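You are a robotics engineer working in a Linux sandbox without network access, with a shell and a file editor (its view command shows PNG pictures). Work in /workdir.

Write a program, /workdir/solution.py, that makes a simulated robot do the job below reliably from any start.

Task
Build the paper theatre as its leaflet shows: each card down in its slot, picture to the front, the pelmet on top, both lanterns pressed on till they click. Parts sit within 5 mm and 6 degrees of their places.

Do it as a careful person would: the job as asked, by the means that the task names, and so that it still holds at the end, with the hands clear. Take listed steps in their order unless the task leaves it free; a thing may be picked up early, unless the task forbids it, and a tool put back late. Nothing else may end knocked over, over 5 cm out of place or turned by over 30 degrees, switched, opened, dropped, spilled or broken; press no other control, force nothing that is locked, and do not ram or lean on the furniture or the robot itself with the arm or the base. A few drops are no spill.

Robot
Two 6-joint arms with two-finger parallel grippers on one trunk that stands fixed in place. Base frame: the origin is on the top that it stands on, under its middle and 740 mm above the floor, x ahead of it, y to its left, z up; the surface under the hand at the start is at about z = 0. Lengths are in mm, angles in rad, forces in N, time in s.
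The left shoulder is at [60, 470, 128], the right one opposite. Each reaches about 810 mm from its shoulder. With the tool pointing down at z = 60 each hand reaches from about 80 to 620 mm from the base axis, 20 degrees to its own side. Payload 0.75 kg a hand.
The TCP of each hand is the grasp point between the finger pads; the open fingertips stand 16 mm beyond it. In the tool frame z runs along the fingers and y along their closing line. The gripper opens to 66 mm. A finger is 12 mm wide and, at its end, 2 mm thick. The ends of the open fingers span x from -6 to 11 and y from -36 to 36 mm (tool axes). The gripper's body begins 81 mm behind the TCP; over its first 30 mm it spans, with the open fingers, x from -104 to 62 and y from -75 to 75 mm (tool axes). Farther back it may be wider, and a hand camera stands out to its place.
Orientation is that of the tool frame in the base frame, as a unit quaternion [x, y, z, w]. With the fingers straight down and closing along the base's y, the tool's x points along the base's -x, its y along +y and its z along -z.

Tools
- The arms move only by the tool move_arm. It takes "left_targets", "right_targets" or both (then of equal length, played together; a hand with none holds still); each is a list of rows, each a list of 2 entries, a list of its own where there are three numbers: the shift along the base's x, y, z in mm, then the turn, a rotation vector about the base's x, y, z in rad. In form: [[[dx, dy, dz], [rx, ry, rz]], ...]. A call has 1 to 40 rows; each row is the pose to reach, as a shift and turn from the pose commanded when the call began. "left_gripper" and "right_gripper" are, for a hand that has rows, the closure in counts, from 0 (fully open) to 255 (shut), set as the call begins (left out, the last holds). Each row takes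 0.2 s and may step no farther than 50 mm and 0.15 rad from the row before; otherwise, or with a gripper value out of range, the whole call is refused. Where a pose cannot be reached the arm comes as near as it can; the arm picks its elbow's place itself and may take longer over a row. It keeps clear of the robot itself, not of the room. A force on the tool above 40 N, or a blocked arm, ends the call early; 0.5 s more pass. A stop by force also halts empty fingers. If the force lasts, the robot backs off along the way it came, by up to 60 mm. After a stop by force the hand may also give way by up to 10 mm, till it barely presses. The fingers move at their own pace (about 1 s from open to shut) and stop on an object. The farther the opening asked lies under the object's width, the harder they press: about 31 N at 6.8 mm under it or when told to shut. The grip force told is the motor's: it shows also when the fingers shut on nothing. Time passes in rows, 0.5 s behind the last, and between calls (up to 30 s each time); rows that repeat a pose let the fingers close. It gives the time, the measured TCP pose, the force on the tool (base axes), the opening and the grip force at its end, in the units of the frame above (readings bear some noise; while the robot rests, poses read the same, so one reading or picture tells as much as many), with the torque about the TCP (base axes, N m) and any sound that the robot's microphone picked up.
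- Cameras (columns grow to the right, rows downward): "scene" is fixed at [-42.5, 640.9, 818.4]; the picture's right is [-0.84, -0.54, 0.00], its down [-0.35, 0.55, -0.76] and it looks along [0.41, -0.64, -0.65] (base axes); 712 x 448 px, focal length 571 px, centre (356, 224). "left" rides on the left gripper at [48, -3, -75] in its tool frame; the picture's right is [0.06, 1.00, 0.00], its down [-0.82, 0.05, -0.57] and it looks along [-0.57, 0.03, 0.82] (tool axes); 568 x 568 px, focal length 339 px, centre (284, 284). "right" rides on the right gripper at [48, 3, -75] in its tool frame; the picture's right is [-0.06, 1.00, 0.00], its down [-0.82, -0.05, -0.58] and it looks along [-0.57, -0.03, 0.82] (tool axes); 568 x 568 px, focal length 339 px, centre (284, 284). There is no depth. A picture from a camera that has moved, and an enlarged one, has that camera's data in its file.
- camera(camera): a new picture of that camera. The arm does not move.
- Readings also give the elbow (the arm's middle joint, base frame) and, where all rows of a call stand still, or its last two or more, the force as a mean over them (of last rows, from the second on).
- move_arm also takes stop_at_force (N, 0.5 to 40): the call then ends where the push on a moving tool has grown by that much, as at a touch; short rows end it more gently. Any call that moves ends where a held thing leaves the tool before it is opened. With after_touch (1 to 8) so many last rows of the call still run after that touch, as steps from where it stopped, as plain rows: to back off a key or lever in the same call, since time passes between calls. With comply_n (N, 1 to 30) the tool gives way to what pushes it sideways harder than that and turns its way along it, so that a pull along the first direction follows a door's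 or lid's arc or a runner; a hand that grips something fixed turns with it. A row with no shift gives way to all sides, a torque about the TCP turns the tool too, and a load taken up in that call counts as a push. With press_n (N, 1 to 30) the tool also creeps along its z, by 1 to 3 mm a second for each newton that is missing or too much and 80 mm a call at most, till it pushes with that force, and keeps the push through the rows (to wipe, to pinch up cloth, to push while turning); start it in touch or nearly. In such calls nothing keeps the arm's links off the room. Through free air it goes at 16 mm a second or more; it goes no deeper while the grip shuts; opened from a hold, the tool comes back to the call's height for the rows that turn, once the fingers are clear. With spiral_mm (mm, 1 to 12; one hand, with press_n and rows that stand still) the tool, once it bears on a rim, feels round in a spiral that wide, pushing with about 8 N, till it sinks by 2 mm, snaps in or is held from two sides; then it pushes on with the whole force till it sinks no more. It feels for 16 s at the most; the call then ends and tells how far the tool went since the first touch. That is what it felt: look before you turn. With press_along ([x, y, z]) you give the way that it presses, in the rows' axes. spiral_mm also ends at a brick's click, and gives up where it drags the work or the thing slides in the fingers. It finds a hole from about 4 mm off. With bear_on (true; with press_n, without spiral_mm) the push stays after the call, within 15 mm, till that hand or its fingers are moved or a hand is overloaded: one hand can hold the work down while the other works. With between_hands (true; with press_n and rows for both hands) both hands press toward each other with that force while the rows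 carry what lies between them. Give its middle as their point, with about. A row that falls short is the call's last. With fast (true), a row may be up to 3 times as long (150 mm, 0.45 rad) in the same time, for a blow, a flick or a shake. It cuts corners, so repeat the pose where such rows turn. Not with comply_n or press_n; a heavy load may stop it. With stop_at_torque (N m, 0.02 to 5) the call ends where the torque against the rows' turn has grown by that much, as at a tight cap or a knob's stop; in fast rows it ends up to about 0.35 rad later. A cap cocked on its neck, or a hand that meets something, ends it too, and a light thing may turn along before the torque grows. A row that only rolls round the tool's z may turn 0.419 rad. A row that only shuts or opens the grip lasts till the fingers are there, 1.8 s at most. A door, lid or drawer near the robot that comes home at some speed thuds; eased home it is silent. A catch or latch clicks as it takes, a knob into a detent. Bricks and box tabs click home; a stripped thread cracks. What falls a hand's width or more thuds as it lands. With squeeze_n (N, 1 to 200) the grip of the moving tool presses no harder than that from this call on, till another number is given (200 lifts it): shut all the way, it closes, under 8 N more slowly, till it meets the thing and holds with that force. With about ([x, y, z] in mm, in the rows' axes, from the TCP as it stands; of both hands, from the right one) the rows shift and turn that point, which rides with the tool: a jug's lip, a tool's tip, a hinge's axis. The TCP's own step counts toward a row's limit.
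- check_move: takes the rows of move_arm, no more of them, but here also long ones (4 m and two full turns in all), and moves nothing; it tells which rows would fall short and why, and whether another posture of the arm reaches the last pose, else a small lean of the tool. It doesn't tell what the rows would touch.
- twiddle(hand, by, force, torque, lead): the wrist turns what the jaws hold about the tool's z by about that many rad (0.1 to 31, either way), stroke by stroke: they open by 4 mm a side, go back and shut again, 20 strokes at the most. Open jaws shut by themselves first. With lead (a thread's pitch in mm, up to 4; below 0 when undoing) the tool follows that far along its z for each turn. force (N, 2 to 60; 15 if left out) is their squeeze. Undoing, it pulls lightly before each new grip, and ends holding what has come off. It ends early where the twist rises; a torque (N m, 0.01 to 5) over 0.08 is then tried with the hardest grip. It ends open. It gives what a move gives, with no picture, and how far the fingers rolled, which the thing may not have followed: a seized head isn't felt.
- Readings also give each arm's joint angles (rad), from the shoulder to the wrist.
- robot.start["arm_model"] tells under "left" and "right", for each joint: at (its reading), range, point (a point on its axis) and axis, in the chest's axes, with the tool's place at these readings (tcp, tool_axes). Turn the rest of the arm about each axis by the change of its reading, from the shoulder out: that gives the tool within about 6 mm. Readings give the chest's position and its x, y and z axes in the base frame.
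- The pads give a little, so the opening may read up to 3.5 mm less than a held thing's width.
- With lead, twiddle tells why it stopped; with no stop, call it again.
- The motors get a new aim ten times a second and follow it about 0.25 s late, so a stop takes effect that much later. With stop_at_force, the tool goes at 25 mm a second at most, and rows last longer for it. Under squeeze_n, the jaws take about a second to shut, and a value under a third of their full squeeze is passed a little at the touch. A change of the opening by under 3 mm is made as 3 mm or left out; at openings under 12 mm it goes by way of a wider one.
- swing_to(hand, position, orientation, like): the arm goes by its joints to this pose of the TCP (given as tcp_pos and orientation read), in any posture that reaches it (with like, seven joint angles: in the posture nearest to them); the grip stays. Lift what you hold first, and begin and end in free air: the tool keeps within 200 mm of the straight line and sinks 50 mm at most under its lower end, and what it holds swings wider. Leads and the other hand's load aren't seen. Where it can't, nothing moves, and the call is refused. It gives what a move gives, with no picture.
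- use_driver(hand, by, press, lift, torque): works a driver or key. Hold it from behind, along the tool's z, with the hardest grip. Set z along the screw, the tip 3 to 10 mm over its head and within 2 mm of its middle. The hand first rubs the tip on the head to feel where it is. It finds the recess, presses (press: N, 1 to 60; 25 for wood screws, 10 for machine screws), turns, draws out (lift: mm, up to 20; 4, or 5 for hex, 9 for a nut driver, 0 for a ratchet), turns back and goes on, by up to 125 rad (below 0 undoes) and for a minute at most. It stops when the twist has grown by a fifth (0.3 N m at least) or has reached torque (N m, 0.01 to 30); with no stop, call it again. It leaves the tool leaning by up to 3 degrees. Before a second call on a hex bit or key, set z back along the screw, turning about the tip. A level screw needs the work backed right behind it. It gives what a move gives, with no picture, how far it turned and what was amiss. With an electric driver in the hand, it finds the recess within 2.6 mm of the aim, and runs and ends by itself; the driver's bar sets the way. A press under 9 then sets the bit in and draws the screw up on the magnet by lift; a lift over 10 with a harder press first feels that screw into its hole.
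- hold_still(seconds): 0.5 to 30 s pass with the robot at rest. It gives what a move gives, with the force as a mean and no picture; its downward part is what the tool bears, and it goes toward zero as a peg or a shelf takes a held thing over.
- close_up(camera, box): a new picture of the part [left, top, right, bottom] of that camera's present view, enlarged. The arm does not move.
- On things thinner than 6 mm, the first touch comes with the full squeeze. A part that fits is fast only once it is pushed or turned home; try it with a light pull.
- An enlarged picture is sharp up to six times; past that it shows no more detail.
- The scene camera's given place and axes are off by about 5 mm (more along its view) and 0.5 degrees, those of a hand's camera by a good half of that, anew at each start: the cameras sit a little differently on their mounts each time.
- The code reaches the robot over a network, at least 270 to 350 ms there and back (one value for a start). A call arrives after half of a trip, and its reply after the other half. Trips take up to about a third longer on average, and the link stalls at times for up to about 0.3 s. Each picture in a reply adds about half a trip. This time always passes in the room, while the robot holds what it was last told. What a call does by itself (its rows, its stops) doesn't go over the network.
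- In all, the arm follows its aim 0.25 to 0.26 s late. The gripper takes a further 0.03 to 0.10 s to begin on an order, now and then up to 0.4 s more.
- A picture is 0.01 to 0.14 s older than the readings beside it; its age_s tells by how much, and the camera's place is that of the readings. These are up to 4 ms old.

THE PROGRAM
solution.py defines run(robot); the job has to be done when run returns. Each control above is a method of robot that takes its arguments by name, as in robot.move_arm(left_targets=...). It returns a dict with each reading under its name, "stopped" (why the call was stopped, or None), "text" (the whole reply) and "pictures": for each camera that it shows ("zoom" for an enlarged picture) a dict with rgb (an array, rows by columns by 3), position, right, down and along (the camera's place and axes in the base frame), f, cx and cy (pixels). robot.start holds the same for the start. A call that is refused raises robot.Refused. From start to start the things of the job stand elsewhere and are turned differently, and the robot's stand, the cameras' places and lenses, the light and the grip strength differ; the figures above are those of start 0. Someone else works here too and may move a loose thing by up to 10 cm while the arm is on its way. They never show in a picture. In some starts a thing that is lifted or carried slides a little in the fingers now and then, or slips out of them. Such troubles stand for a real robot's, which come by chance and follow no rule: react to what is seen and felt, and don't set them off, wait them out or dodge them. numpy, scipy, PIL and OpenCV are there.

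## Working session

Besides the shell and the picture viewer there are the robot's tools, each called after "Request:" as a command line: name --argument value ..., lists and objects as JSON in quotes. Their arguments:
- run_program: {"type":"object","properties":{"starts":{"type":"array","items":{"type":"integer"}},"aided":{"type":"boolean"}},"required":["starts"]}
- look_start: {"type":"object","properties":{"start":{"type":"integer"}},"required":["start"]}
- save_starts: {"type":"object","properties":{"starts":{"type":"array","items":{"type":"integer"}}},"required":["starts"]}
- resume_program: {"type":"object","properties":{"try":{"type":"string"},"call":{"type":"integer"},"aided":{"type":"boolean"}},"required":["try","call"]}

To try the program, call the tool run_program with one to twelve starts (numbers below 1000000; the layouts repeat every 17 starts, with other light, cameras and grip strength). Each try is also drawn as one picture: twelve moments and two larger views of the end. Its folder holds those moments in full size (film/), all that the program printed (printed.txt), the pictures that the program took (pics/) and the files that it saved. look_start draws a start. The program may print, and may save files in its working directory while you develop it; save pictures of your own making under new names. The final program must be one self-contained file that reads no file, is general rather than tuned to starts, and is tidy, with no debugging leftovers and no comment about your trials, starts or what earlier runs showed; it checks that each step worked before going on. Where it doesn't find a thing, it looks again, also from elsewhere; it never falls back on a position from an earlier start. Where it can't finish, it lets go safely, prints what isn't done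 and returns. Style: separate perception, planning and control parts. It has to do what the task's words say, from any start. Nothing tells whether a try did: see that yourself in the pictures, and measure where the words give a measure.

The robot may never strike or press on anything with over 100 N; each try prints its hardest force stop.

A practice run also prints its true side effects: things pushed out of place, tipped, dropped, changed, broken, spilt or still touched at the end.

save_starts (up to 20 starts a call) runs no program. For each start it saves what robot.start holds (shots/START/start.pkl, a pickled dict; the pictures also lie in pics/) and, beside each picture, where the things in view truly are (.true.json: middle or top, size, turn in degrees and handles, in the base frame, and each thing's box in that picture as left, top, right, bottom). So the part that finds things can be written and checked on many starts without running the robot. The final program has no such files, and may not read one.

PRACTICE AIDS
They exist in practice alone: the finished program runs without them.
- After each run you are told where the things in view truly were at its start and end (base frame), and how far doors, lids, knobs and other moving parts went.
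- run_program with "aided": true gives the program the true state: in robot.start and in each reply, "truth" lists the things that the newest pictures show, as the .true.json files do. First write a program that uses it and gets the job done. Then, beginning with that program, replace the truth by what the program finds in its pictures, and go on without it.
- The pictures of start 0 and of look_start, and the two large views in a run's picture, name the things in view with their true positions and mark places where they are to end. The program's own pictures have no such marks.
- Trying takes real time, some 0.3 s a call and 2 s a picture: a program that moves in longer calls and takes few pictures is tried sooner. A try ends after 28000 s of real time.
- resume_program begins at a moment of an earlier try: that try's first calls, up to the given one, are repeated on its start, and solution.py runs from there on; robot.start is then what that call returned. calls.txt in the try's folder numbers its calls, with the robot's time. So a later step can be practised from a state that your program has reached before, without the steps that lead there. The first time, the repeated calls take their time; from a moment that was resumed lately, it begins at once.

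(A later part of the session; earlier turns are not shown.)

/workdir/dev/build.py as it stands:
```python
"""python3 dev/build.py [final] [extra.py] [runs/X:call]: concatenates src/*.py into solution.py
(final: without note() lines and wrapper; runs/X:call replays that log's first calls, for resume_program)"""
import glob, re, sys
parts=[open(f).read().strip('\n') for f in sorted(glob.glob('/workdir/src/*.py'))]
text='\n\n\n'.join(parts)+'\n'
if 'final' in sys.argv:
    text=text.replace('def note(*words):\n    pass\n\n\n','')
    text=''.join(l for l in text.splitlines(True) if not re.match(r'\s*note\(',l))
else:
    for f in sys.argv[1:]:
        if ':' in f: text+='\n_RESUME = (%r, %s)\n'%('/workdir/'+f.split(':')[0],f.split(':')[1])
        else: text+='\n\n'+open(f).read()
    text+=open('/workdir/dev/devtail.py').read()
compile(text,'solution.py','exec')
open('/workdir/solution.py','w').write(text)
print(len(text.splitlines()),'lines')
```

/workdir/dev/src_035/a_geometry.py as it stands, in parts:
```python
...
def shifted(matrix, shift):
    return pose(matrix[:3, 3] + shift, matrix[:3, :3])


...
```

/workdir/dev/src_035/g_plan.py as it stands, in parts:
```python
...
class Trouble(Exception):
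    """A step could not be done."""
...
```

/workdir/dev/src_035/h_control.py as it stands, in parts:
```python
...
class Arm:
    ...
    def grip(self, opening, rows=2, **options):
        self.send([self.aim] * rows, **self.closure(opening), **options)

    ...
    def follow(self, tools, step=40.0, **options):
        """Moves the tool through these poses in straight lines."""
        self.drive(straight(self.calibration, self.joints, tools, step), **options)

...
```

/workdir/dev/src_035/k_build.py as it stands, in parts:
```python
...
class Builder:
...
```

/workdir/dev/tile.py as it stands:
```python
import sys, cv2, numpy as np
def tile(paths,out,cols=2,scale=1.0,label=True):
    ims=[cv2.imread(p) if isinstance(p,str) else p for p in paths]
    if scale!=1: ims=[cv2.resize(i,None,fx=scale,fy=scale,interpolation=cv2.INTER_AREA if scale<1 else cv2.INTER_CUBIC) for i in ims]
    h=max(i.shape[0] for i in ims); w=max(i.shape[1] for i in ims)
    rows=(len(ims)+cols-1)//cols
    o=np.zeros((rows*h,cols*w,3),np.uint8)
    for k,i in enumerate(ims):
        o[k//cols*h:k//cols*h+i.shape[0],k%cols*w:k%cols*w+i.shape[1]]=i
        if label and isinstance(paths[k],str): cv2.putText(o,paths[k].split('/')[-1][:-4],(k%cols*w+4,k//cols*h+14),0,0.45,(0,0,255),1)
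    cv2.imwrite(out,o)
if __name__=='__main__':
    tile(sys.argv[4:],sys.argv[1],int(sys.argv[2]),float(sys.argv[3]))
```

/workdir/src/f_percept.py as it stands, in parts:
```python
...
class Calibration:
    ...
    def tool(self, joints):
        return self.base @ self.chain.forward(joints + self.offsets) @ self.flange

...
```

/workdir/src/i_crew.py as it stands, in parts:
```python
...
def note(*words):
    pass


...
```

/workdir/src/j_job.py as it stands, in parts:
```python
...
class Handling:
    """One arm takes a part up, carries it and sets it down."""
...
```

```bash
cd /workdir && cat > dev/xdrop.py <<'EOF'
# experiment: the first lantern (and, on odd rounds, the second) is dropped on its way; only the lanterns are fitted
_steps = Builder.steps
Builder.steps = lambda self: _steps(self)[:2]
_withdraw_take = Handling.take
_DROPS = []


def _take(self):
    _withdraw_take(self)
    seed = int(abs(self.crew.link.robot.start['right_tcp_pos'][0]) * 10)
    _DROPS.append(0)
    if len(_DROPS) == 1 + seed % 2:
        rng = np.random.default_rng(seed)
        up = rng.uniform(30, 80)
        way = [shifted(self.arm.tool, Z * up)]
        if seed % 3 == 0:
            way.append(shifted(way[0], Y * rng.uniform(60, 220)))
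        self.arm.follow(way, step=25, rest=0)
        self.arm.grip(19, 3)
        self.arm.grip(0, 2)
        note('DROPPED', self.arm.tool[:3, 3])
        raise Trouble('dropped on purpose')


Handling.take = _take
EOF
python3 dev/build.py dev/xdrop.py && python3 dev/undefined.py | grep -v 'unused local'; cp -r src dev/src_036
```

```text
2359 lines
undefined _after in run
longest line 142 15 over 120
```

Request:
run_program --starts '[1,2,3,4,5,6,8,9,11,13]'

```text
start 1: the program ran to its end; ended at 400 s after 193 calls; force stops 0; side effects: none; picture: runs/036_start1/film.png
truly, at the start (base frame, mm): flower bed card middle [234.0, 128.0, 21.0], turned -90.0 degrees; goose card middle [284.0, 58.0, 37.0], turned -90.0 degrees; owl card middle [284.0, 198.0, 40.0], turned -90.0 degrees; cake card middle [284.0, 128.0, 45.0], turned -90.0 degrees; hills card middle [339.0, 128.0, 37.0], turned -90.0 degrees; night sky card middle [406.0, 128.0, 69.0], turned -90.0 degrees; blossom tree card middle [338.0, -278.0, 57.0], turned -90.0 degrees; blossom tree card middle [341.0, -418.0, 57.0], turned -90.0 degrees; fir tree card middle [338.0, -348.0, 60.0], turned -90.0 degrees; fir tree card middle [403.0, -423.0, 60.0], turned -90.0 degrees; curtain card middle [402.0, -350.0, 71.0], turned -90.0 degrees; curtain card middle [406.0, -265.0, 71.0], turned -90.0 degrees; red pelmet middle [284.0, -348.0, 25.0], turned -90.0 degrees; yellow lantern middle [234.0, -327.0, 27.0], turned -102.0 degrees; yellow lantern middle [250.0, -391.0, 27.0], turned -97.0 degrees; theatre stage middle [299.0, -110.0, 15.0], turned -90.0 degrees
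truly, at the end (base frame, mm): flower bed card middle [234.0, 128.0, 21.0], turned -90.0 degrees; goose card middle [284.0, 58.0, 37.0], turned -90.0 degrees; owl card middle [284.0, 198.0, 40.0], turned -90.0 degrees; cake card middle [284.0, 128.0, 45.0], turned -90.0 degrees; hills card middle [339.0, 128.0, 37.0], turned -90.0 degrees; night sky card middle [406.0, 128.0, 69.0], turned -90.0 degrees; blossom tree card middle [338.0, -278.0, 57.0], turned -90.0 degrees; blossom tree card middle [341.0, -418.0, 57.0], turned -90.0 degrees; fir tree card middle [338.0, -348.0, 60.0], turned -90.0 degrees; fir tree card middle [403.0, -423.0, 60.0], turned -90.0 degrees; curtain card middle [402.0, -350.0, 71.0], turned -90.0 degrees; curtain card middle [406.0, -265.0, 71.0], turned -90.0 degrees; red pelmet middle [284.0, -348.0, 25.0], turned -90.0 degrees; yellow lantern middle [239.0, -76.0, 33.0], turned -42.0 degrees; yellow lantern middle [239.0, -144.0, 33.0], turned -30.0 degrees; thumb nut middle [224.0, 425.0, 12.0], turned -90.0 degrees
The theatre is built.

start 2: the program ran to its end; ended at 943 s after 398 calls; force stops 0; side effects: none; picture: runs/036_start2/film.png
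truly, at the start (base frame, mm): flower bed card middle [234.0, 178.0, 21.0], turned -90.0 degrees; goose card middle [284.0, 108.0, 37.0], turned -90.0 degrees; owl card middle [284.0, 248.0, 40.0], turned -90.0 degrees; cake card middle [284.0, 178.0, 45.0], turned -90.0 degrees; hills card middle [339.0, 178.0, 37.0], turned -90.0 degrees; night sky card middle [406.0, 178.0, 69.0], turned -90.0 degrees; blossom tree card middle [338.0, -228.0, 57.0], turned -90.0 degrees; blossom tree card middle [341.0, -368.0, 57.0], turned -90.0 degrees; fir tree card middle [338.0, -298.0, 60.0], turned -90.0 degrees; fir tree card middle [403.0, -373.0, 60.0], turned -90.0 degrees; curtain card middle [402.0, -300.0, 71.0], turned -90.0 degrees; curtain card middle [406.0, -215.0, 71.0], turned -90.0 degrees; red pelmet middle [284.0, -298.0, 25.0], turned -90.0 degrees; yellow lantern middle [223.0, -253.0, 24.0], turned -69.0 degrees; yellow lantern middle [234.0, -376.0, 27.0], turned -82.0 degrees; theatre stage middle [299.0, -60.0, 15.0], turned -90.0 degrees
truly, at the end (base frame, mm): flower bed card middle [234.0, 178.0, 21.0], turned -90.0 degrees; goose card middle [284.0, 108.0, 37.0], turned -90.0 degrees; owl card middle [284.0, 248.0, 40.0], turned -90.0 degrees; cake card middle [284.0, 178.0, 45.0], turned -90.0 degrees; hills card middle [339.0, 178.0, 37.0], turned -90.0 degrees; night sky card middle [406.0, 178.0, 69.0], turned -90.0 degrees; blossom tree card middle [338.0, -228.0, 57.0], turned -90.0 degrees; blossom tree card middle [341.0, -368.0, 57.0], turned -90.0 degrees; fir tree card middle [338.0, -298.0, 60.0], turned -90.0 degrees; fir tree card middle [403.0, -373.0, 60.0], turned -90.0 degrees; curtain card middle [402.0, -300.0,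 71.0], turned -90.0 degrees; curtain card middle [406.0, -215.0, 71.0], turned -90.0 degrees; red pelmet middle [284.0, -298.0, 25.0], turned -90.0 degrees; yellow lantern middle [256.0, -106.0, 33.0], turned 138.0 degrees; yellow lantern middle [250.0, -38.0, 33.0], turned 18.0 degrees; spacer strip middle [362.0, 500.0, 15.0], turned -90.0 degrees
The theatre is built.

start 3: the program ran to its end; ended at 479 s after 194 calls; force stops 1, the hardest at 40 N; side effects: none; picture: runs/036_start3/film.png
truly, at the start (base frame, mm): flower bed card middle [184.0, 128.0, 21.0], turned -90.0 degrees; goose card middle [234.0, 58.0, 37.0], turned -90.0 degrees; owl card middle [234.0, 198.0, 40.0], turned -90.0 degrees; cake card middle [234.0, 128.0, 45.0], turned -90.0 degrees; hills card middle [289.0, 128.0, 37.0], turned -90.0 degrees; night sky card middle [356.0, 128.0, 69.0], turned -90.0 degrees; blossom tree card middle [288.0, -278.0, 57.0], turned -90.0 degrees; blossom tree card middle [291.0, -418.0, 57.0], turned -90.0 degrees; fir tree card middle [288.0, -348.0, 60.0], turned -90.0 degrees; fir tree card middle [353.0, -423.0, 60.0], turned -90.0 degrees; curtain card middle [352.0, -350.0, 71.0], turned -90.0 degrees; curtain card middle [356.0, -265.0, 71.0], turned -90.0 degrees; red pelmet middle [234.0, -348.0, 25.0], turned -90.0 degrees; yellow lantern middle [190.0, -290.0, 27.0], turned -98.0 degrees; yellow lantern middle [193.0, -354.0, 27.0], turned -86.0 degrees; theatre stage middle [249.0, -110.0, 15.0], turned -90.0 degrees
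truly, at the end (base frame, mm): flower bed card middle [184.0, 128.0, 21.0], turned -90.0 degrees; goose card middle [234.0, 58.0, 37.0], turned -90.0 degrees; hills card middle [289.0, 128.0, 37.0], turned -90.0 degrees; night sky card middle [356.0, 128.0, 69.0], turned -90.0 degrees; blossom tree card middle [288.0, -278.0, 57.0], turned -90.0 degrees; blossom tree card middle [291.0, -418.0, 57.0], turned -90.0 degrees; fir tree card middle [288.0, -348.0, 60.0], turned -90.0 degrees; fir tree card middle [353.0, -423.0, 60.0], turned -90.0 degrees; curtain card middle [352.0, -350.0, 71.0], turned -90.0 degrees; curtain card middle [356.0, -265.0, 71.0], turned -90.0 degrees; red pelmet middle [234.0, -348.0, 25.0], turned -90.0 degrees; yellow lantern middle [232.0, -103.0, 30.0], turned -125.0 degrees; yellow lantern middle [189.0, -76.0, 33.0], turned -28.0 degrees; theatre stage middle [249.0, -110.0, 15.0], turned -90.0 degrees; spacer strip middle [312.0, 500.0, 15.0], turned -90.0 degrees; spacer strip middle [312.0, 450.0, 15.0], turned -90.0 degrees
Stopped: the right arm has no clear way. Not done: lantern.
The right arm stays where it is: the right arm has no clear way.

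start 4: the program ran to its end; ended at 473 s after 235 calls; force stops 0; side effects: none; picture: runs/036_start4/film.png
truly, at the start (base frame, mm): flower bed card middle [184.0, 78.0, 21.0], turned -90.0 degrees; goose card middle [234.0, 8.0, 37.0], turned -90.0 degrees; owl card middle [234.0, 148.0, 40.0], turned -90.0 degrees; cake card middle [234.0, 78.0, 45.0], turned -90.0 degrees; hills card middle [289.0, 78.0, 37.0], turned -90.0 degrees; night sky card middle [356.0, 78.0, 69.0], turned -90.0 degrees; blossom tree card middle [288.0, -328.0, 57.0], turned -90.0 degrees; blossom tree card middle [291.0, -468.0, 57.0], turned -90.0 degrees; fir tree card middle [288.0, -398.0, 60.0], turned -90.0 degrees; fir tree card middle [353.0, -473.0, 60.0], turned -90.0 degrees; curtain card middle [352.0, -400.0, 71.0], turned -90.0 degrees; curtain card middle [356.0, -315.0, 71.0], turned -90.0 degrees; red pelmet middle [234.0, -398.0, 25.0], turned -90.0 degrees; yellow lantern middle [187.0, -350.0, 27.0], turned -111.0 degrees; yellow lantern middle [188.0, -436.0, 24.0], turned 177.0 degrees; album leaflet middle [563.0, 500.0, 133.0], turned -90.0 degrees
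truly, at the end (base frame, mm): flower bed card middle [184.0, 78.0, 21.0], turned -90.0 degrees; goose card middle [234.0, 8.0, 37.0], turned -90.0 degrees; owl card middle [234.0, 148.0, 40.0], turned -90.0 degrees; cake card middle [234.0, 78.0, 45.0], turned -90.0 degrees; hills card middle [289.0, 78.0, 37.0], turned -90.0 degrees; night sky card middle [356.0, 78.0, 69.0], turned -90.0 degrees; blossom tree card middle [288.0, -328.0, 57.0], turned -90.0 degrees; blossom tree card middle [291.0, -468.0, 57.0], turned -90.0 degrees; fir tree card middle [288.0, -398.0, 60.0], turned -90.0 degrees; fir tree card middle [353.0, -473.0, 60.0], turned -90.0 degrees; curtain card middle [352.0, -400.0, 71.0], turned -90.0 degrees; curtain card middle [356.0, -315.0, 71.0], turned -90.0 degrees; red pelmet middle [234.0, -398.0, 25.0], turned -90.0 degrees; yellow lantern middle [189.0, -126.0, 33.0], turned -46.0 degrees; yellow lantern middle [189.0, -194.0, 33.0], turned 1.0 degrees; spacer strip middle [312.0, 400.0, 15.0], turned -90.0 degrees
The theatre is built.

start 5: the program ran to its end; ended at 431 s after 198 calls; force stops 0; side effects: none; picture: runs/036_start5/film.png
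truly, at the start (base frame, mm): flower bed card middle [184.0, 178.0, 21.0], turned -90.0 degrees; goose card middle [234.0, 108.0, 37.0], turned -90.0 degrees; cake card middle [234.0, 178.0, 45.0], turned -90.0 degrees; hills card middle [289.0, 178.0, 37.0], turned -90.0 degrees; night sky card middle [356.0, 178.0, 69.0], turned -90.0 degrees; blossom tree card middle [288.0, -228.0, 57.0], turned -90.0 degrees; blossom tree card middle [291.0, -368.0, 57.0], turned -90.0 degrees; fir tree card middle [288.0, -298.0, 60.0], turned -90.0 degrees; fir tree card middle [353.0, -373.0, 60.0], turned -90.0 degrees; curtain card middle [352.0, -300.0, 71.0], turned -90.0 degrees; curtain card middle [356.0, -215.0, 71.0], turned -90.0 degrees; red pelmet middle [234.0, -298.0, 25.0], turned -90.0 degrees; yellow lantern middle [190.0, -292.0, 27.0], turned -97.0 degrees; yellow lantern middle [194.0, -351.0, 27.0], turned -102.0 degrees; theatre stage middle [249.0, -60.0, 15.0], turned -90.0 degrees; theatre leaflet middle [533.0, -123.0, 133.0], turned -98.0 degrees
truly, at the end (base frame, mm): flower bed card middle [184.0, 178.0, 21.0], turned -90.0 degrees; goose card middle [234.0, 108.0, 37.0], turned -90.0 degrees; owl card middle [234.0, 248.0, 40.0], turned -90.0 degrees; cake card middle [234.0, 178.0, 45.0], turned -90.0 degrees; hills card middle [289.0, 178.0, 37.0], turned -90.0 degrees; night sky card middle [356.0, 178.0, 69.0], turned -90.0 degrees; blossom tree card middle [288.0, -228.0, 57.0], turned -90.0 degrees; blossom tree card middle [291.0, -368.0, 57.0], turned -90.0 degrees; fir tree card middle [288.0, -298.0, 60.0], turned -90.0 degrees; fir tree card middle [353.0, -373.0, 60.0], turned -90.0 degrees; curtain card middle [352.0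, -300.0, 71.0], turned -90.0 degrees; curtain card middle [356.0, -215.0, 71.0], turned -90.0 degrees; red pelmet middle [234.0, -298.0, 25.0], turned -90.0 degrees; yellow lantern middle [189.0, -26.0, 33.0], turned -68.0 degrees; yellow lantern middle [189.0, -94.0, 33.0], turned 48.0 degrees; spacer strip middle [312.0, 500.0, 15.0], turned -90.0 degrees
The theatre is built.

start 6: the program ran to its end; ended at 371 s after 156 calls; force stops 0; side effects: none; picture: runs/036_start6/film.png
truly, at the start (base frame, mm): flower bed card middle [234.0, 78.0, 21.0], turned -90.0 degrees; goose card middle [284.0, 8.0, 37.0], turned -90.0 degrees; owl card middle [284.0, 148.0, 40.0], turned -90.0 degrees; cake card middle [284.0, 78.0, 45.0], turned -90.0 degrees; hills card middle [339.0, 78.0, 37.0], turned -90.0 degrees; night sky card middle [406.0, 78.0, 69.0], turned -90.0 degrees; blossom tree card middle [338.0, -328.0, 57.0], turned -90.0 degrees; blossom tree card middle [341.0, -468.0, 57.0], turned -90.0 degrees; fir tree card middle [338.0, -398.0, 60.0], turned -90.0 degrees; fir tree card middle [403.0, -473.0, 60.0], turned -90.0 degrees; curtain card middle [402.0, -400.0, 71.0], turned -90.0 degrees; curtain card middle [406.0, -315.0, 71.0], turned -90.0 degrees; red pelmet middle [284.0, -398.0, 25.0], turned -90.0 degrees; yellow lantern middle [236.0, -361.0, 27.0], turned -95.0 degrees; yellow lantern middle [241.0, -460.0, 27.0], turned -109.0 degrees; spacer strip middle [362.0, 450.0, 15.0], turned -90.0 degrees
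truly, at the end (base frame, mm): flower bed card middle [234.0, 78.0, 21.0], turned -90.0 degrees; goose card middle [284.0, 8.0, 37.0], turned -90.0 degrees; owl card middle [284.0, 148.0, 40.0], turned -90.0 degrees; cake card middle [284.0, 78.0, 45.0], turned -90.0 degrees; hills card middle [339.0, 78.0, 37.0], turned -90.0 degrees; night sky card middle [406.0, 78.0, 69.0], turned -90.0 degrees; blossom tree card middle [338.0, -328.0, 57.0], turned -90.0 degrees; blossom tree card middle [341.0, -468.0, 57.0], turned -90.0 degrees; fir tree card middle [338.0, -398.0, 60.0], turned -90.0 degrees; fir tree card middle [403.0, -473.0, 60.0], turned -90.0 degrees; curtain card middle [402.0, -400.0, 71.0], turned -90.0 degrees; curtain card middle [406.0, -315.0, 71.0], turned -90.0 degrees; red pelmet middle [284.0, -398.0, 25.0], turned -90.0 degrees; yellow lantern middle [211.0, -506.0, 8.0], turned -175.0 degrees; yellow lantern middle [239.0, -127.0, 33.0], turned -27.0 degrees; spacer strip middle [362.0, 450.0, 15.0], turned -90.0 degrees
Stopped: a lantern lies out of reach. Not done: lantern.

start 8: the program ran to its end; ended at 430 s after 193 calls; force stops 0; side effects: none; picture: runs/036_start8/film.png
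truly, at the start (base frame, mm): flower bed card middle [234.0, 178.0, 21.0], turned -90.0 degrees; goose card middle [284.0, 108.0, 37.0], turned -90.0 degrees; owl card middle [284.0, 248.0, 40.0], turned -90.0 degrees; cake card middle [284.0, 178.0, 45.0], turned -90.0 degrees; hills card middle [339.0, 178.0, 37.0], turned -90.0 degrees; night sky card middle [406.0, 178.0, 69.0], turned -90.0 degrees; blossom tree card middle [337.0, -228.0, 57.0], turned -90.0 degrees; blossom tree card middle [341.0, -368.0, 57.0], turned -90.0 degrees; fir tree card middle [337.0, -298.0, 60.0], turned -90.0 degrees; fir tree card middle [402.0, -373.0, 60.0], turned -90.0 degrees; curtain card middle [402.0, -301.0, 71.0], turned -90.0 degrees; curtain card middle [406.0, -215.0, 71.0], turned -90.0 degrees; red pelmet middle [284.0, -298.0, 25.0], turned -90.0 degrees; yellow lantern middle [229.0, -245.0, 27.0], turned -100.0 degrees; yellow lantern middle [229.0, -320.0, 27.0], turned -92.0 degrees; theatre stage middle [299.0, -60.0, 15.0], turned -90.0 degrees
truly, at the end (base frame, mm): flower bed card middle [234.0, 178.0, 21.0], turned -90.0 degrees; goose card middle [284.0, 108.0, 37.0], turned -90.0 degrees; owl card middle [284.0, 248.0, 40.0], turned -90.0 degrees; cake card middle [284.0, 178.0, 45.0], turned -90.0 degrees; hills card middle [339.0, 178.0, 37.0], turned -90.0 degrees; night sky card middle [406.0, 178.0, 69.0], turned -90.0 degrees; blossom tree card middle [337.0, -228.0, 57.0], turned -90.0 degrees; blossom tree card middle [341.0, -368.0, 57.0], turned -90.0 degrees; fir tree card middle [337.0, -298.0, 60.0], turned -90.0 degrees; fir tree card middle [402.0, -373.0, 60.0], turned -90.0 degrees; curtain card middle [402.0, -301.0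, 71.0], turned -90.0 degrees; curtain card middle [406.0, -215.0, 71.0], turned -90.0 degrees; red pelmet middle [284.0, -298.0, 25.0], turned -90.0 degrees; yellow lantern middle [239.0, -94.0, 33.0], turned 85.0 degrees; yellow lantern middle [239.0, -26.0, 33.0], turned -28.0 degrees; thumb nut middle [224.0, 475.0, 12.0], turned -90.0 degrees
The theatre is built.

start 9: the program ran to its end; ended at 322 s after 127 calls; force stops 0; side effects: none; picture: runs/036_start9/film.png
truly, at the start (base frame, mm): flower bed card middle [184.0, 128.0, 21.0], turned -90.0 degrees; goose card middle [234.0, 58.0, 37.0], turned -90.0 degrees; owl card middle [234.0, 198.0, 40.0], turned -90.0 degrees; cake card middle [234.0, 128.0, 45.0], turned -90.0 degrees; hills card middle [289.0, 128.0, 37.0], turned -90.0 degrees; night sky card middle [356.0, 128.0, 69.0], turned -90.0 degrees; blossom tree card middle [288.0, -278.0, 57.0], turned -90.0 degrees; blossom tree card middle [291.0, -418.0, 57.0], turned -90.0 degrees; fir tree card middle [288.0, -348.0, 60.0], turned -90.0 degrees; fir tree card middle [353.0, -423.0, 60.0], turned -90.0 degrees; curtain card middle [352.0, -350.0, 71.0], turned -90.0 degrees; curtain card middle [356.0, -265.0, 71.0], turned -90.0 degrees; red pelmet middle [234.0, -348.0, 25.0], turned -90.0 degrees; yellow lantern middle [195.0, -324.0, 27.0], turned -85.0 degrees; yellow lantern middle [181.0, -382.0, 24.0], turned -97.0 degrees; spacer strip middle [312.0, 450.0, 15.0], turned -90.0 degrees
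truly, at the end (base frame, mm): flower bed card middle [184.0, 128.0, 21.0], turned -90.0 degrees; goose card middle [234.0, 58.0, 37.0], turned -90.0 degrees; owl card middle [234.0, 198.0, 40.0], turned -90.0 degrees; cake card middle [234.0, 128.0, 45.0], turned -90.0 degrees; hills card middle [289.0, 128.0, 37.0], turned -90.0 degrees; night sky card middle [356.0, 128.0, 69.0], turned -90.0 degrees; blossom tree card middle [288.0, -278.0, 57.0], turned -90.0 degrees; blossom tree card middle [291.0, -418.0, 57.0], turned -90.0 degrees; fir tree card middle [288.0, -348.0, 60.0], turned -90.0 degrees; fir tree card middle [353.0, -423.0, 60.0], turned -90.0 degrees; curtain card middle [352.0, -350.0, 71.0], turned -90.0 degrees; curtain card middle [356.0, -265.0, 71.0], turned -90.0 degrees; red pelmet middle [234.0, -348.0, 25.0], turned -90.0 degrees; yellow lantern middle [190.0, -232.0, 8.0], turned -80.0 degrees; yellow lantern middle [121.0, -207.0, 8.0], turned 88.0 degrees; album front cover middle [262.0, 350.0, 18.0], turned -90.0 degrees
Stopped: a lantern lies out of reach. Not done: lantern, lantern.

start 11: the program ran to its end; ended at 239 s after 89 calls; force stops 0; side effects: none; picture: runs/036_start11/film.png
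truly, at the start (base frame, mm): flower bed card middle [234.0, 128.0, 21.0], turned -90.0 degrees; goose card middle [284.0, 58.0, 37.0], turned -90.0 degrees; owl card middle [284.0, 198.0, 40.0], turned -90.0 degrees; cake card middle [284.0, 128.0, 45.0], turned -90.0 degrees; hills card middle [339.0, 128.0, 37.0], turned -90.0 degrees; night sky card middle [406.0, 128.0, 69.0], turned -90.0 degrees; blossom tree card middle [337.0, -278.0, 57.0], turned -90.0 degrees; blossom tree card middle [341.0, -418.0, 57.0], turned -90.0 degrees; fir tree card middle [337.0, -348.0, 60.0], turned -90.0 degrees; fir tree card middle [402.0, -423.0, 60.0], turned -90.0 degrees; curtain card middle [402.0, -351.0, 71.0], turned -90.0 degrees; curtain card middle [406.0, -265.0, 71.0], turned -90.0 degrees; red pelmet middle [284.0, -348.0, 25.0], turned -90.0 degrees; yellow lantern middle [248.0, -300.0, 24.0], turned -86.0 degrees; yellow lantern middle [249.0, -356.0, 27.0], turned -88.0 degrees; spacer strip middle [362.0, 450.0, 15.0], turned -90.0 degrees
truly, at the end (base frame, mm): flower bed card middle [234.0, 128.0, 21.0], turned -90.0 degrees; goose card middle [284.0, 58.0, 37.0], turned -90.0 degrees; owl card middle [284.0, 198.0, 40.0], turned -90.0 degrees; cake card middle [284.0, 128.0, 45.0], turned -90.0 degrees; hills card middle [339.0, 128.0, 37.0], turned -90.0 degrees; night sky card middle [406.0, 128.0, 69.0], turned -90.0 degrees; blossom tree card middle [337.0, -278.0, 57.0], turned -90.0 degrees; blossom tree card middle [341.0, -418.0, 57.0], turned -90.0 degrees; fir tree card middle [337.0, -348.0, 60.0], turned -90.0 degrees; fir tree card middle [402.0, -423.0, 60.0], turned -90.0 degrees; curtain card middle [402.0, -351.0, 71.0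], turned -90.0 degrees; curtain card middle [406.0, -265.0, 71.0], turned -90.0 degrees; red pelmet middle [284.0, -348.0, 25.0], turned -90.0 degrees; yellow lantern middle [248.0, -300.0, 24.0], turned -86.0 degrees; yellow lantern middle [270.0, -327.0, 24.0], turned 51.0 degrees; spacer strip middle [362.0, 450.0, 15.0], turned -90.0 degrees
Stopped: a lantern lies out of reach. Not done: lantern, lantern.

start 13: the program ran to its end; ended at 523 s after 243 calls; force stops 0; side effects: none; picture: runs/036_start13/film.png
truly, at the start (base frame, mm): flower bed card middle [184.0, 128.0, 21.0], turned -90.0 degrees; goose card middle [234.0, 58.0, 37.0], turned -90.0 degrees; owl card middle [234.0, 198.0, 40.0], turned -90.0 degrees; cake card middle [234.0, 128.0, 45.0], turned -90.0 degrees; hills card middle [289.0, 128.0, 37.0], turned -90.0 degrees; night sky card middle [356.0, 128.0, 69.0], turned -90.0 degrees; blossom tree card middle [288.0, -278.0, 57.0], turned -90.0 degrees; blossom tree card middle [291.0, -418.0, 57.0], turned -90.0 degrees; fir tree card middle [288.0, -348.0, 60.0], turned -90.0 degrees; fir tree card middle [353.0, -423.0, 60.0], turned -90.0 degrees; curtain card middle [352.0, -350.0, 71.0], turned -90.0 degrees; curtain card middle [356.0, -265.0, 71.0], turned -90.0 degrees; red pelmet middle [234.0, -348.0, 25.0], turned -90.0 degrees; yellow lantern middle [179.0, -270.0, 27.0], turned -95.0 degrees; yellow lantern middle [188.0, -366.0, 27.0], turned -96.0 degrees; spacer strip middle [312.0, 450.0, 15.0], turned -90.0 degrees
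truly, at the end (base frame, mm): flower bed card middle [184.0, 128.0, 21.0], turned -90.0 degrees; goose card middle [234.0, 58.0, 37.0], turned -90.0 degrees; owl card middle [234.0, 198.0, 40.0], turned -90.0 degrees; cake card middle [234.0, 128.0, 45.0], turned -90.0 degrees; hills card middle [289.0, 128.0, 37.0], turned -90.0 degrees; night sky card middle [356.0, 128.0, 69.0], turned -90.0 degrees; blossom tree card middle [288.0, -278.0, 57.0], turned -90.0 degrees; blossom tree card middle [291.0, -418.0, 57.0], turned -90.0 degrees; fir tree card middle [288.0, -348.0, 60.0], turned -90.0 degrees; fir tree card middle [353.0, -423.0, 60.0], turned -90.0 degrees; curtain card middle [352.0, -350.0, 71.0], turned -90.0 degrees; curtain card middle [356.0, -265.0, 71.0], turned -90.0 degrees; red pelmet middle [234.0, -348.0, 25.0], turned -90.0 degrees; yellow lantern middle [189.0, -143.0, 33.0], turned -69.0 degrees; yellow lantern middle [190.0, -75.0, 33.0], turned 116.0 degrees; album front cover middle [262.0, 350.0, 18.0], turned -90.0 degrees
The theatre is built.
```

```bash
cd /workdir && python3 dev/build.py && ls -la solution.py && wc -l src/*.py && ls runs | tail -15 && cat dev/build.py && cat dev/xdrop.py && cat dev/lib.py
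```

```text
2332 lines
-rw-r--r-- 1 agent agent 113324 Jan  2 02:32 solution.py
    11 src/0_head.py
    56 src/a_geometry.py
    41 src/b_chain.py
    79 src/c_solid.py
   209 src/d_kit.py
   163 src/e_vision.py
   207 src/f_percept.py
   118 src/f_percept2.py
   347 src/g_plan.py
   207 src/h_control.py
   189 src/i_crew.py
   482 src/j_job.py
   122 src/k_build.py
  2231 total
035_start62
035_start63
035_start64
035_start65
035_start66
036_start1
036_start11
036_start13
036_start2
036_start3
036_start4
036_start5
036_start6
036_start8
036_start9
"""python3 dev/build.py [final] [extra.py] [runs/X:call]: concatenates src/*.py into solution.py
(final: without note() lines and wrapper; runs/X:call replays that log's first calls, for resume_program)"""
import glob, re, sys
parts=[open(f).read().strip('\n') for f in sorted(glob.glob('/workdir/src/*.py'))]
text='\n\n\n'.join(parts)+'\n'
if 'final' in sys.argv:
    text=text.replace('def note(*words):\n    pass\n\n\n','')
    text=''.join(l for l in text.splitlines(True) if not re.match(r'\s*note\(',l))
else:
    for f in sys.argv[1:]:
        if ':' in f: text+='\n_RESUME = (%r, %s)\n'%('/workdir/'+f.split(':')[0],f.split(':')[1])
        else: text+='\n\n'+open(f).read()
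    text+=open('/workdir/dev/devtail.py').read()
compile(text,'solution.py','exec')
open('/workdir/solution.py','w').write(text)
print(len(text.splitlines()),'lines')
# experiment: the first lantern (and, on odd rounds, the second) is dropped on its way; only the lanterns are fitted
_steps = Builder.steps
Builder.steps = lambda self: _steps(self)[:2]
_withdraw_take = Handling.take
_DROPS = []


def _take(self):
    _withdraw_take(self)
    seed = int(abs(self.crew.link.robot.start['right_tcp_pos'][0]) * 10)
    _DROPS.append(0)
    if len(_DROPS) == 1 + seed % 2:
        rng = np.random.default_rng(seed)
        up = rng.uniform(30, 80)
        way = [shifted(self.arm.tool, Z * up)]
        if seed % 3 == 0:
            way.append(shifted(way[0], Y * rng.uniform(60, 220)))
        self.arm.follow(way, step=25, rest=0)
        self.arm.grip(19, 3)
        self.arm.grip(0, 2)
        note('DROPPED', self.arm.tool[:3, 3])
        raise Trouble('dropped on purpose')


Handling.take = _take
import glob, pickle, sys, json, os
sys.path.insert(0,'/workdir/dev')
for _f in sorted(glob.glob(os.environ.get('SRC','/workdir/src')+'/*.py')): exec(compile(open(_f).read(),_f,'exec'))
from tile import tile
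np.set_printoptions(precision=2,suppress=True,linewidth=170)
def told(p): return pose(p['position'],Rotation.from_matrix(np.c_[p['right'],p['down'],p['along']]).as_matrix())
def reading(last,h): return pose(last[h+'_tcp_pos'],Rotation.from_quat(last[h+'_orientation']).as_matrix())
def draw(view,px,k=1,col=(0,255,0),im=None,gain=1.3):
    if im is None: im=cv2.resize(np.clip(view.rgb*gain,0,255).astype(np.uint8)[:,:,::-1],None,fx=k,fy=k,interpolation=cv2.INTER_CUBIC).copy()
    for u,v in px:
        if abs(u)<5000 and abs(v)<5000: cv2.circle(im,(int((u*k-.5)*16),int((v*k-.5)*16)),14,col,-1,cv2.LINE_AA,4)
    return im
def show(im,name='view/a.png'): cv2.imwrite(name,im[:,:,::-1])
_note=note
exec(open('/workdir/dev/devtail.py').read())
def replay(run_dir,upto=10**6):
    """Runs the current sources against a log, as far as it goes. Gives the Builder."""
    _LOG.clear(); _NOTES.clear()
    b=Builder(_Recorder(None,(run_dir,upto)))
    try: b.build()
    except _EndOfLog: pass
    return b
def logged(run_dir):
    st,L=pickle.load(open(run_dir+'/log.pkl','rb')); return st,L
def picture(L,i): return list(_dress(L[i-1][2])['pictures'].values())[0]
def attempt(run_dir,upto=10**6):
    """Like replay, but also survives a Trouble."""
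    _LOG.clear(); _NOTES.clear()
    b=Builder(_Recorder(None,(run_dir,upto)))
    try: b.build()
    except _EndOfLog: pass
    except Exception:
        import traceback; print(traceback.format_exc()[-500:]); b.tb=sys.exc_info()[2]
    return b
def frame_of(b,name):
    tb=b.tb
    while tb:
        if tb.tb_frame.f_code.co_name==name: return tb.tb_frame.f_locals
        tb=tb.tb_next
```

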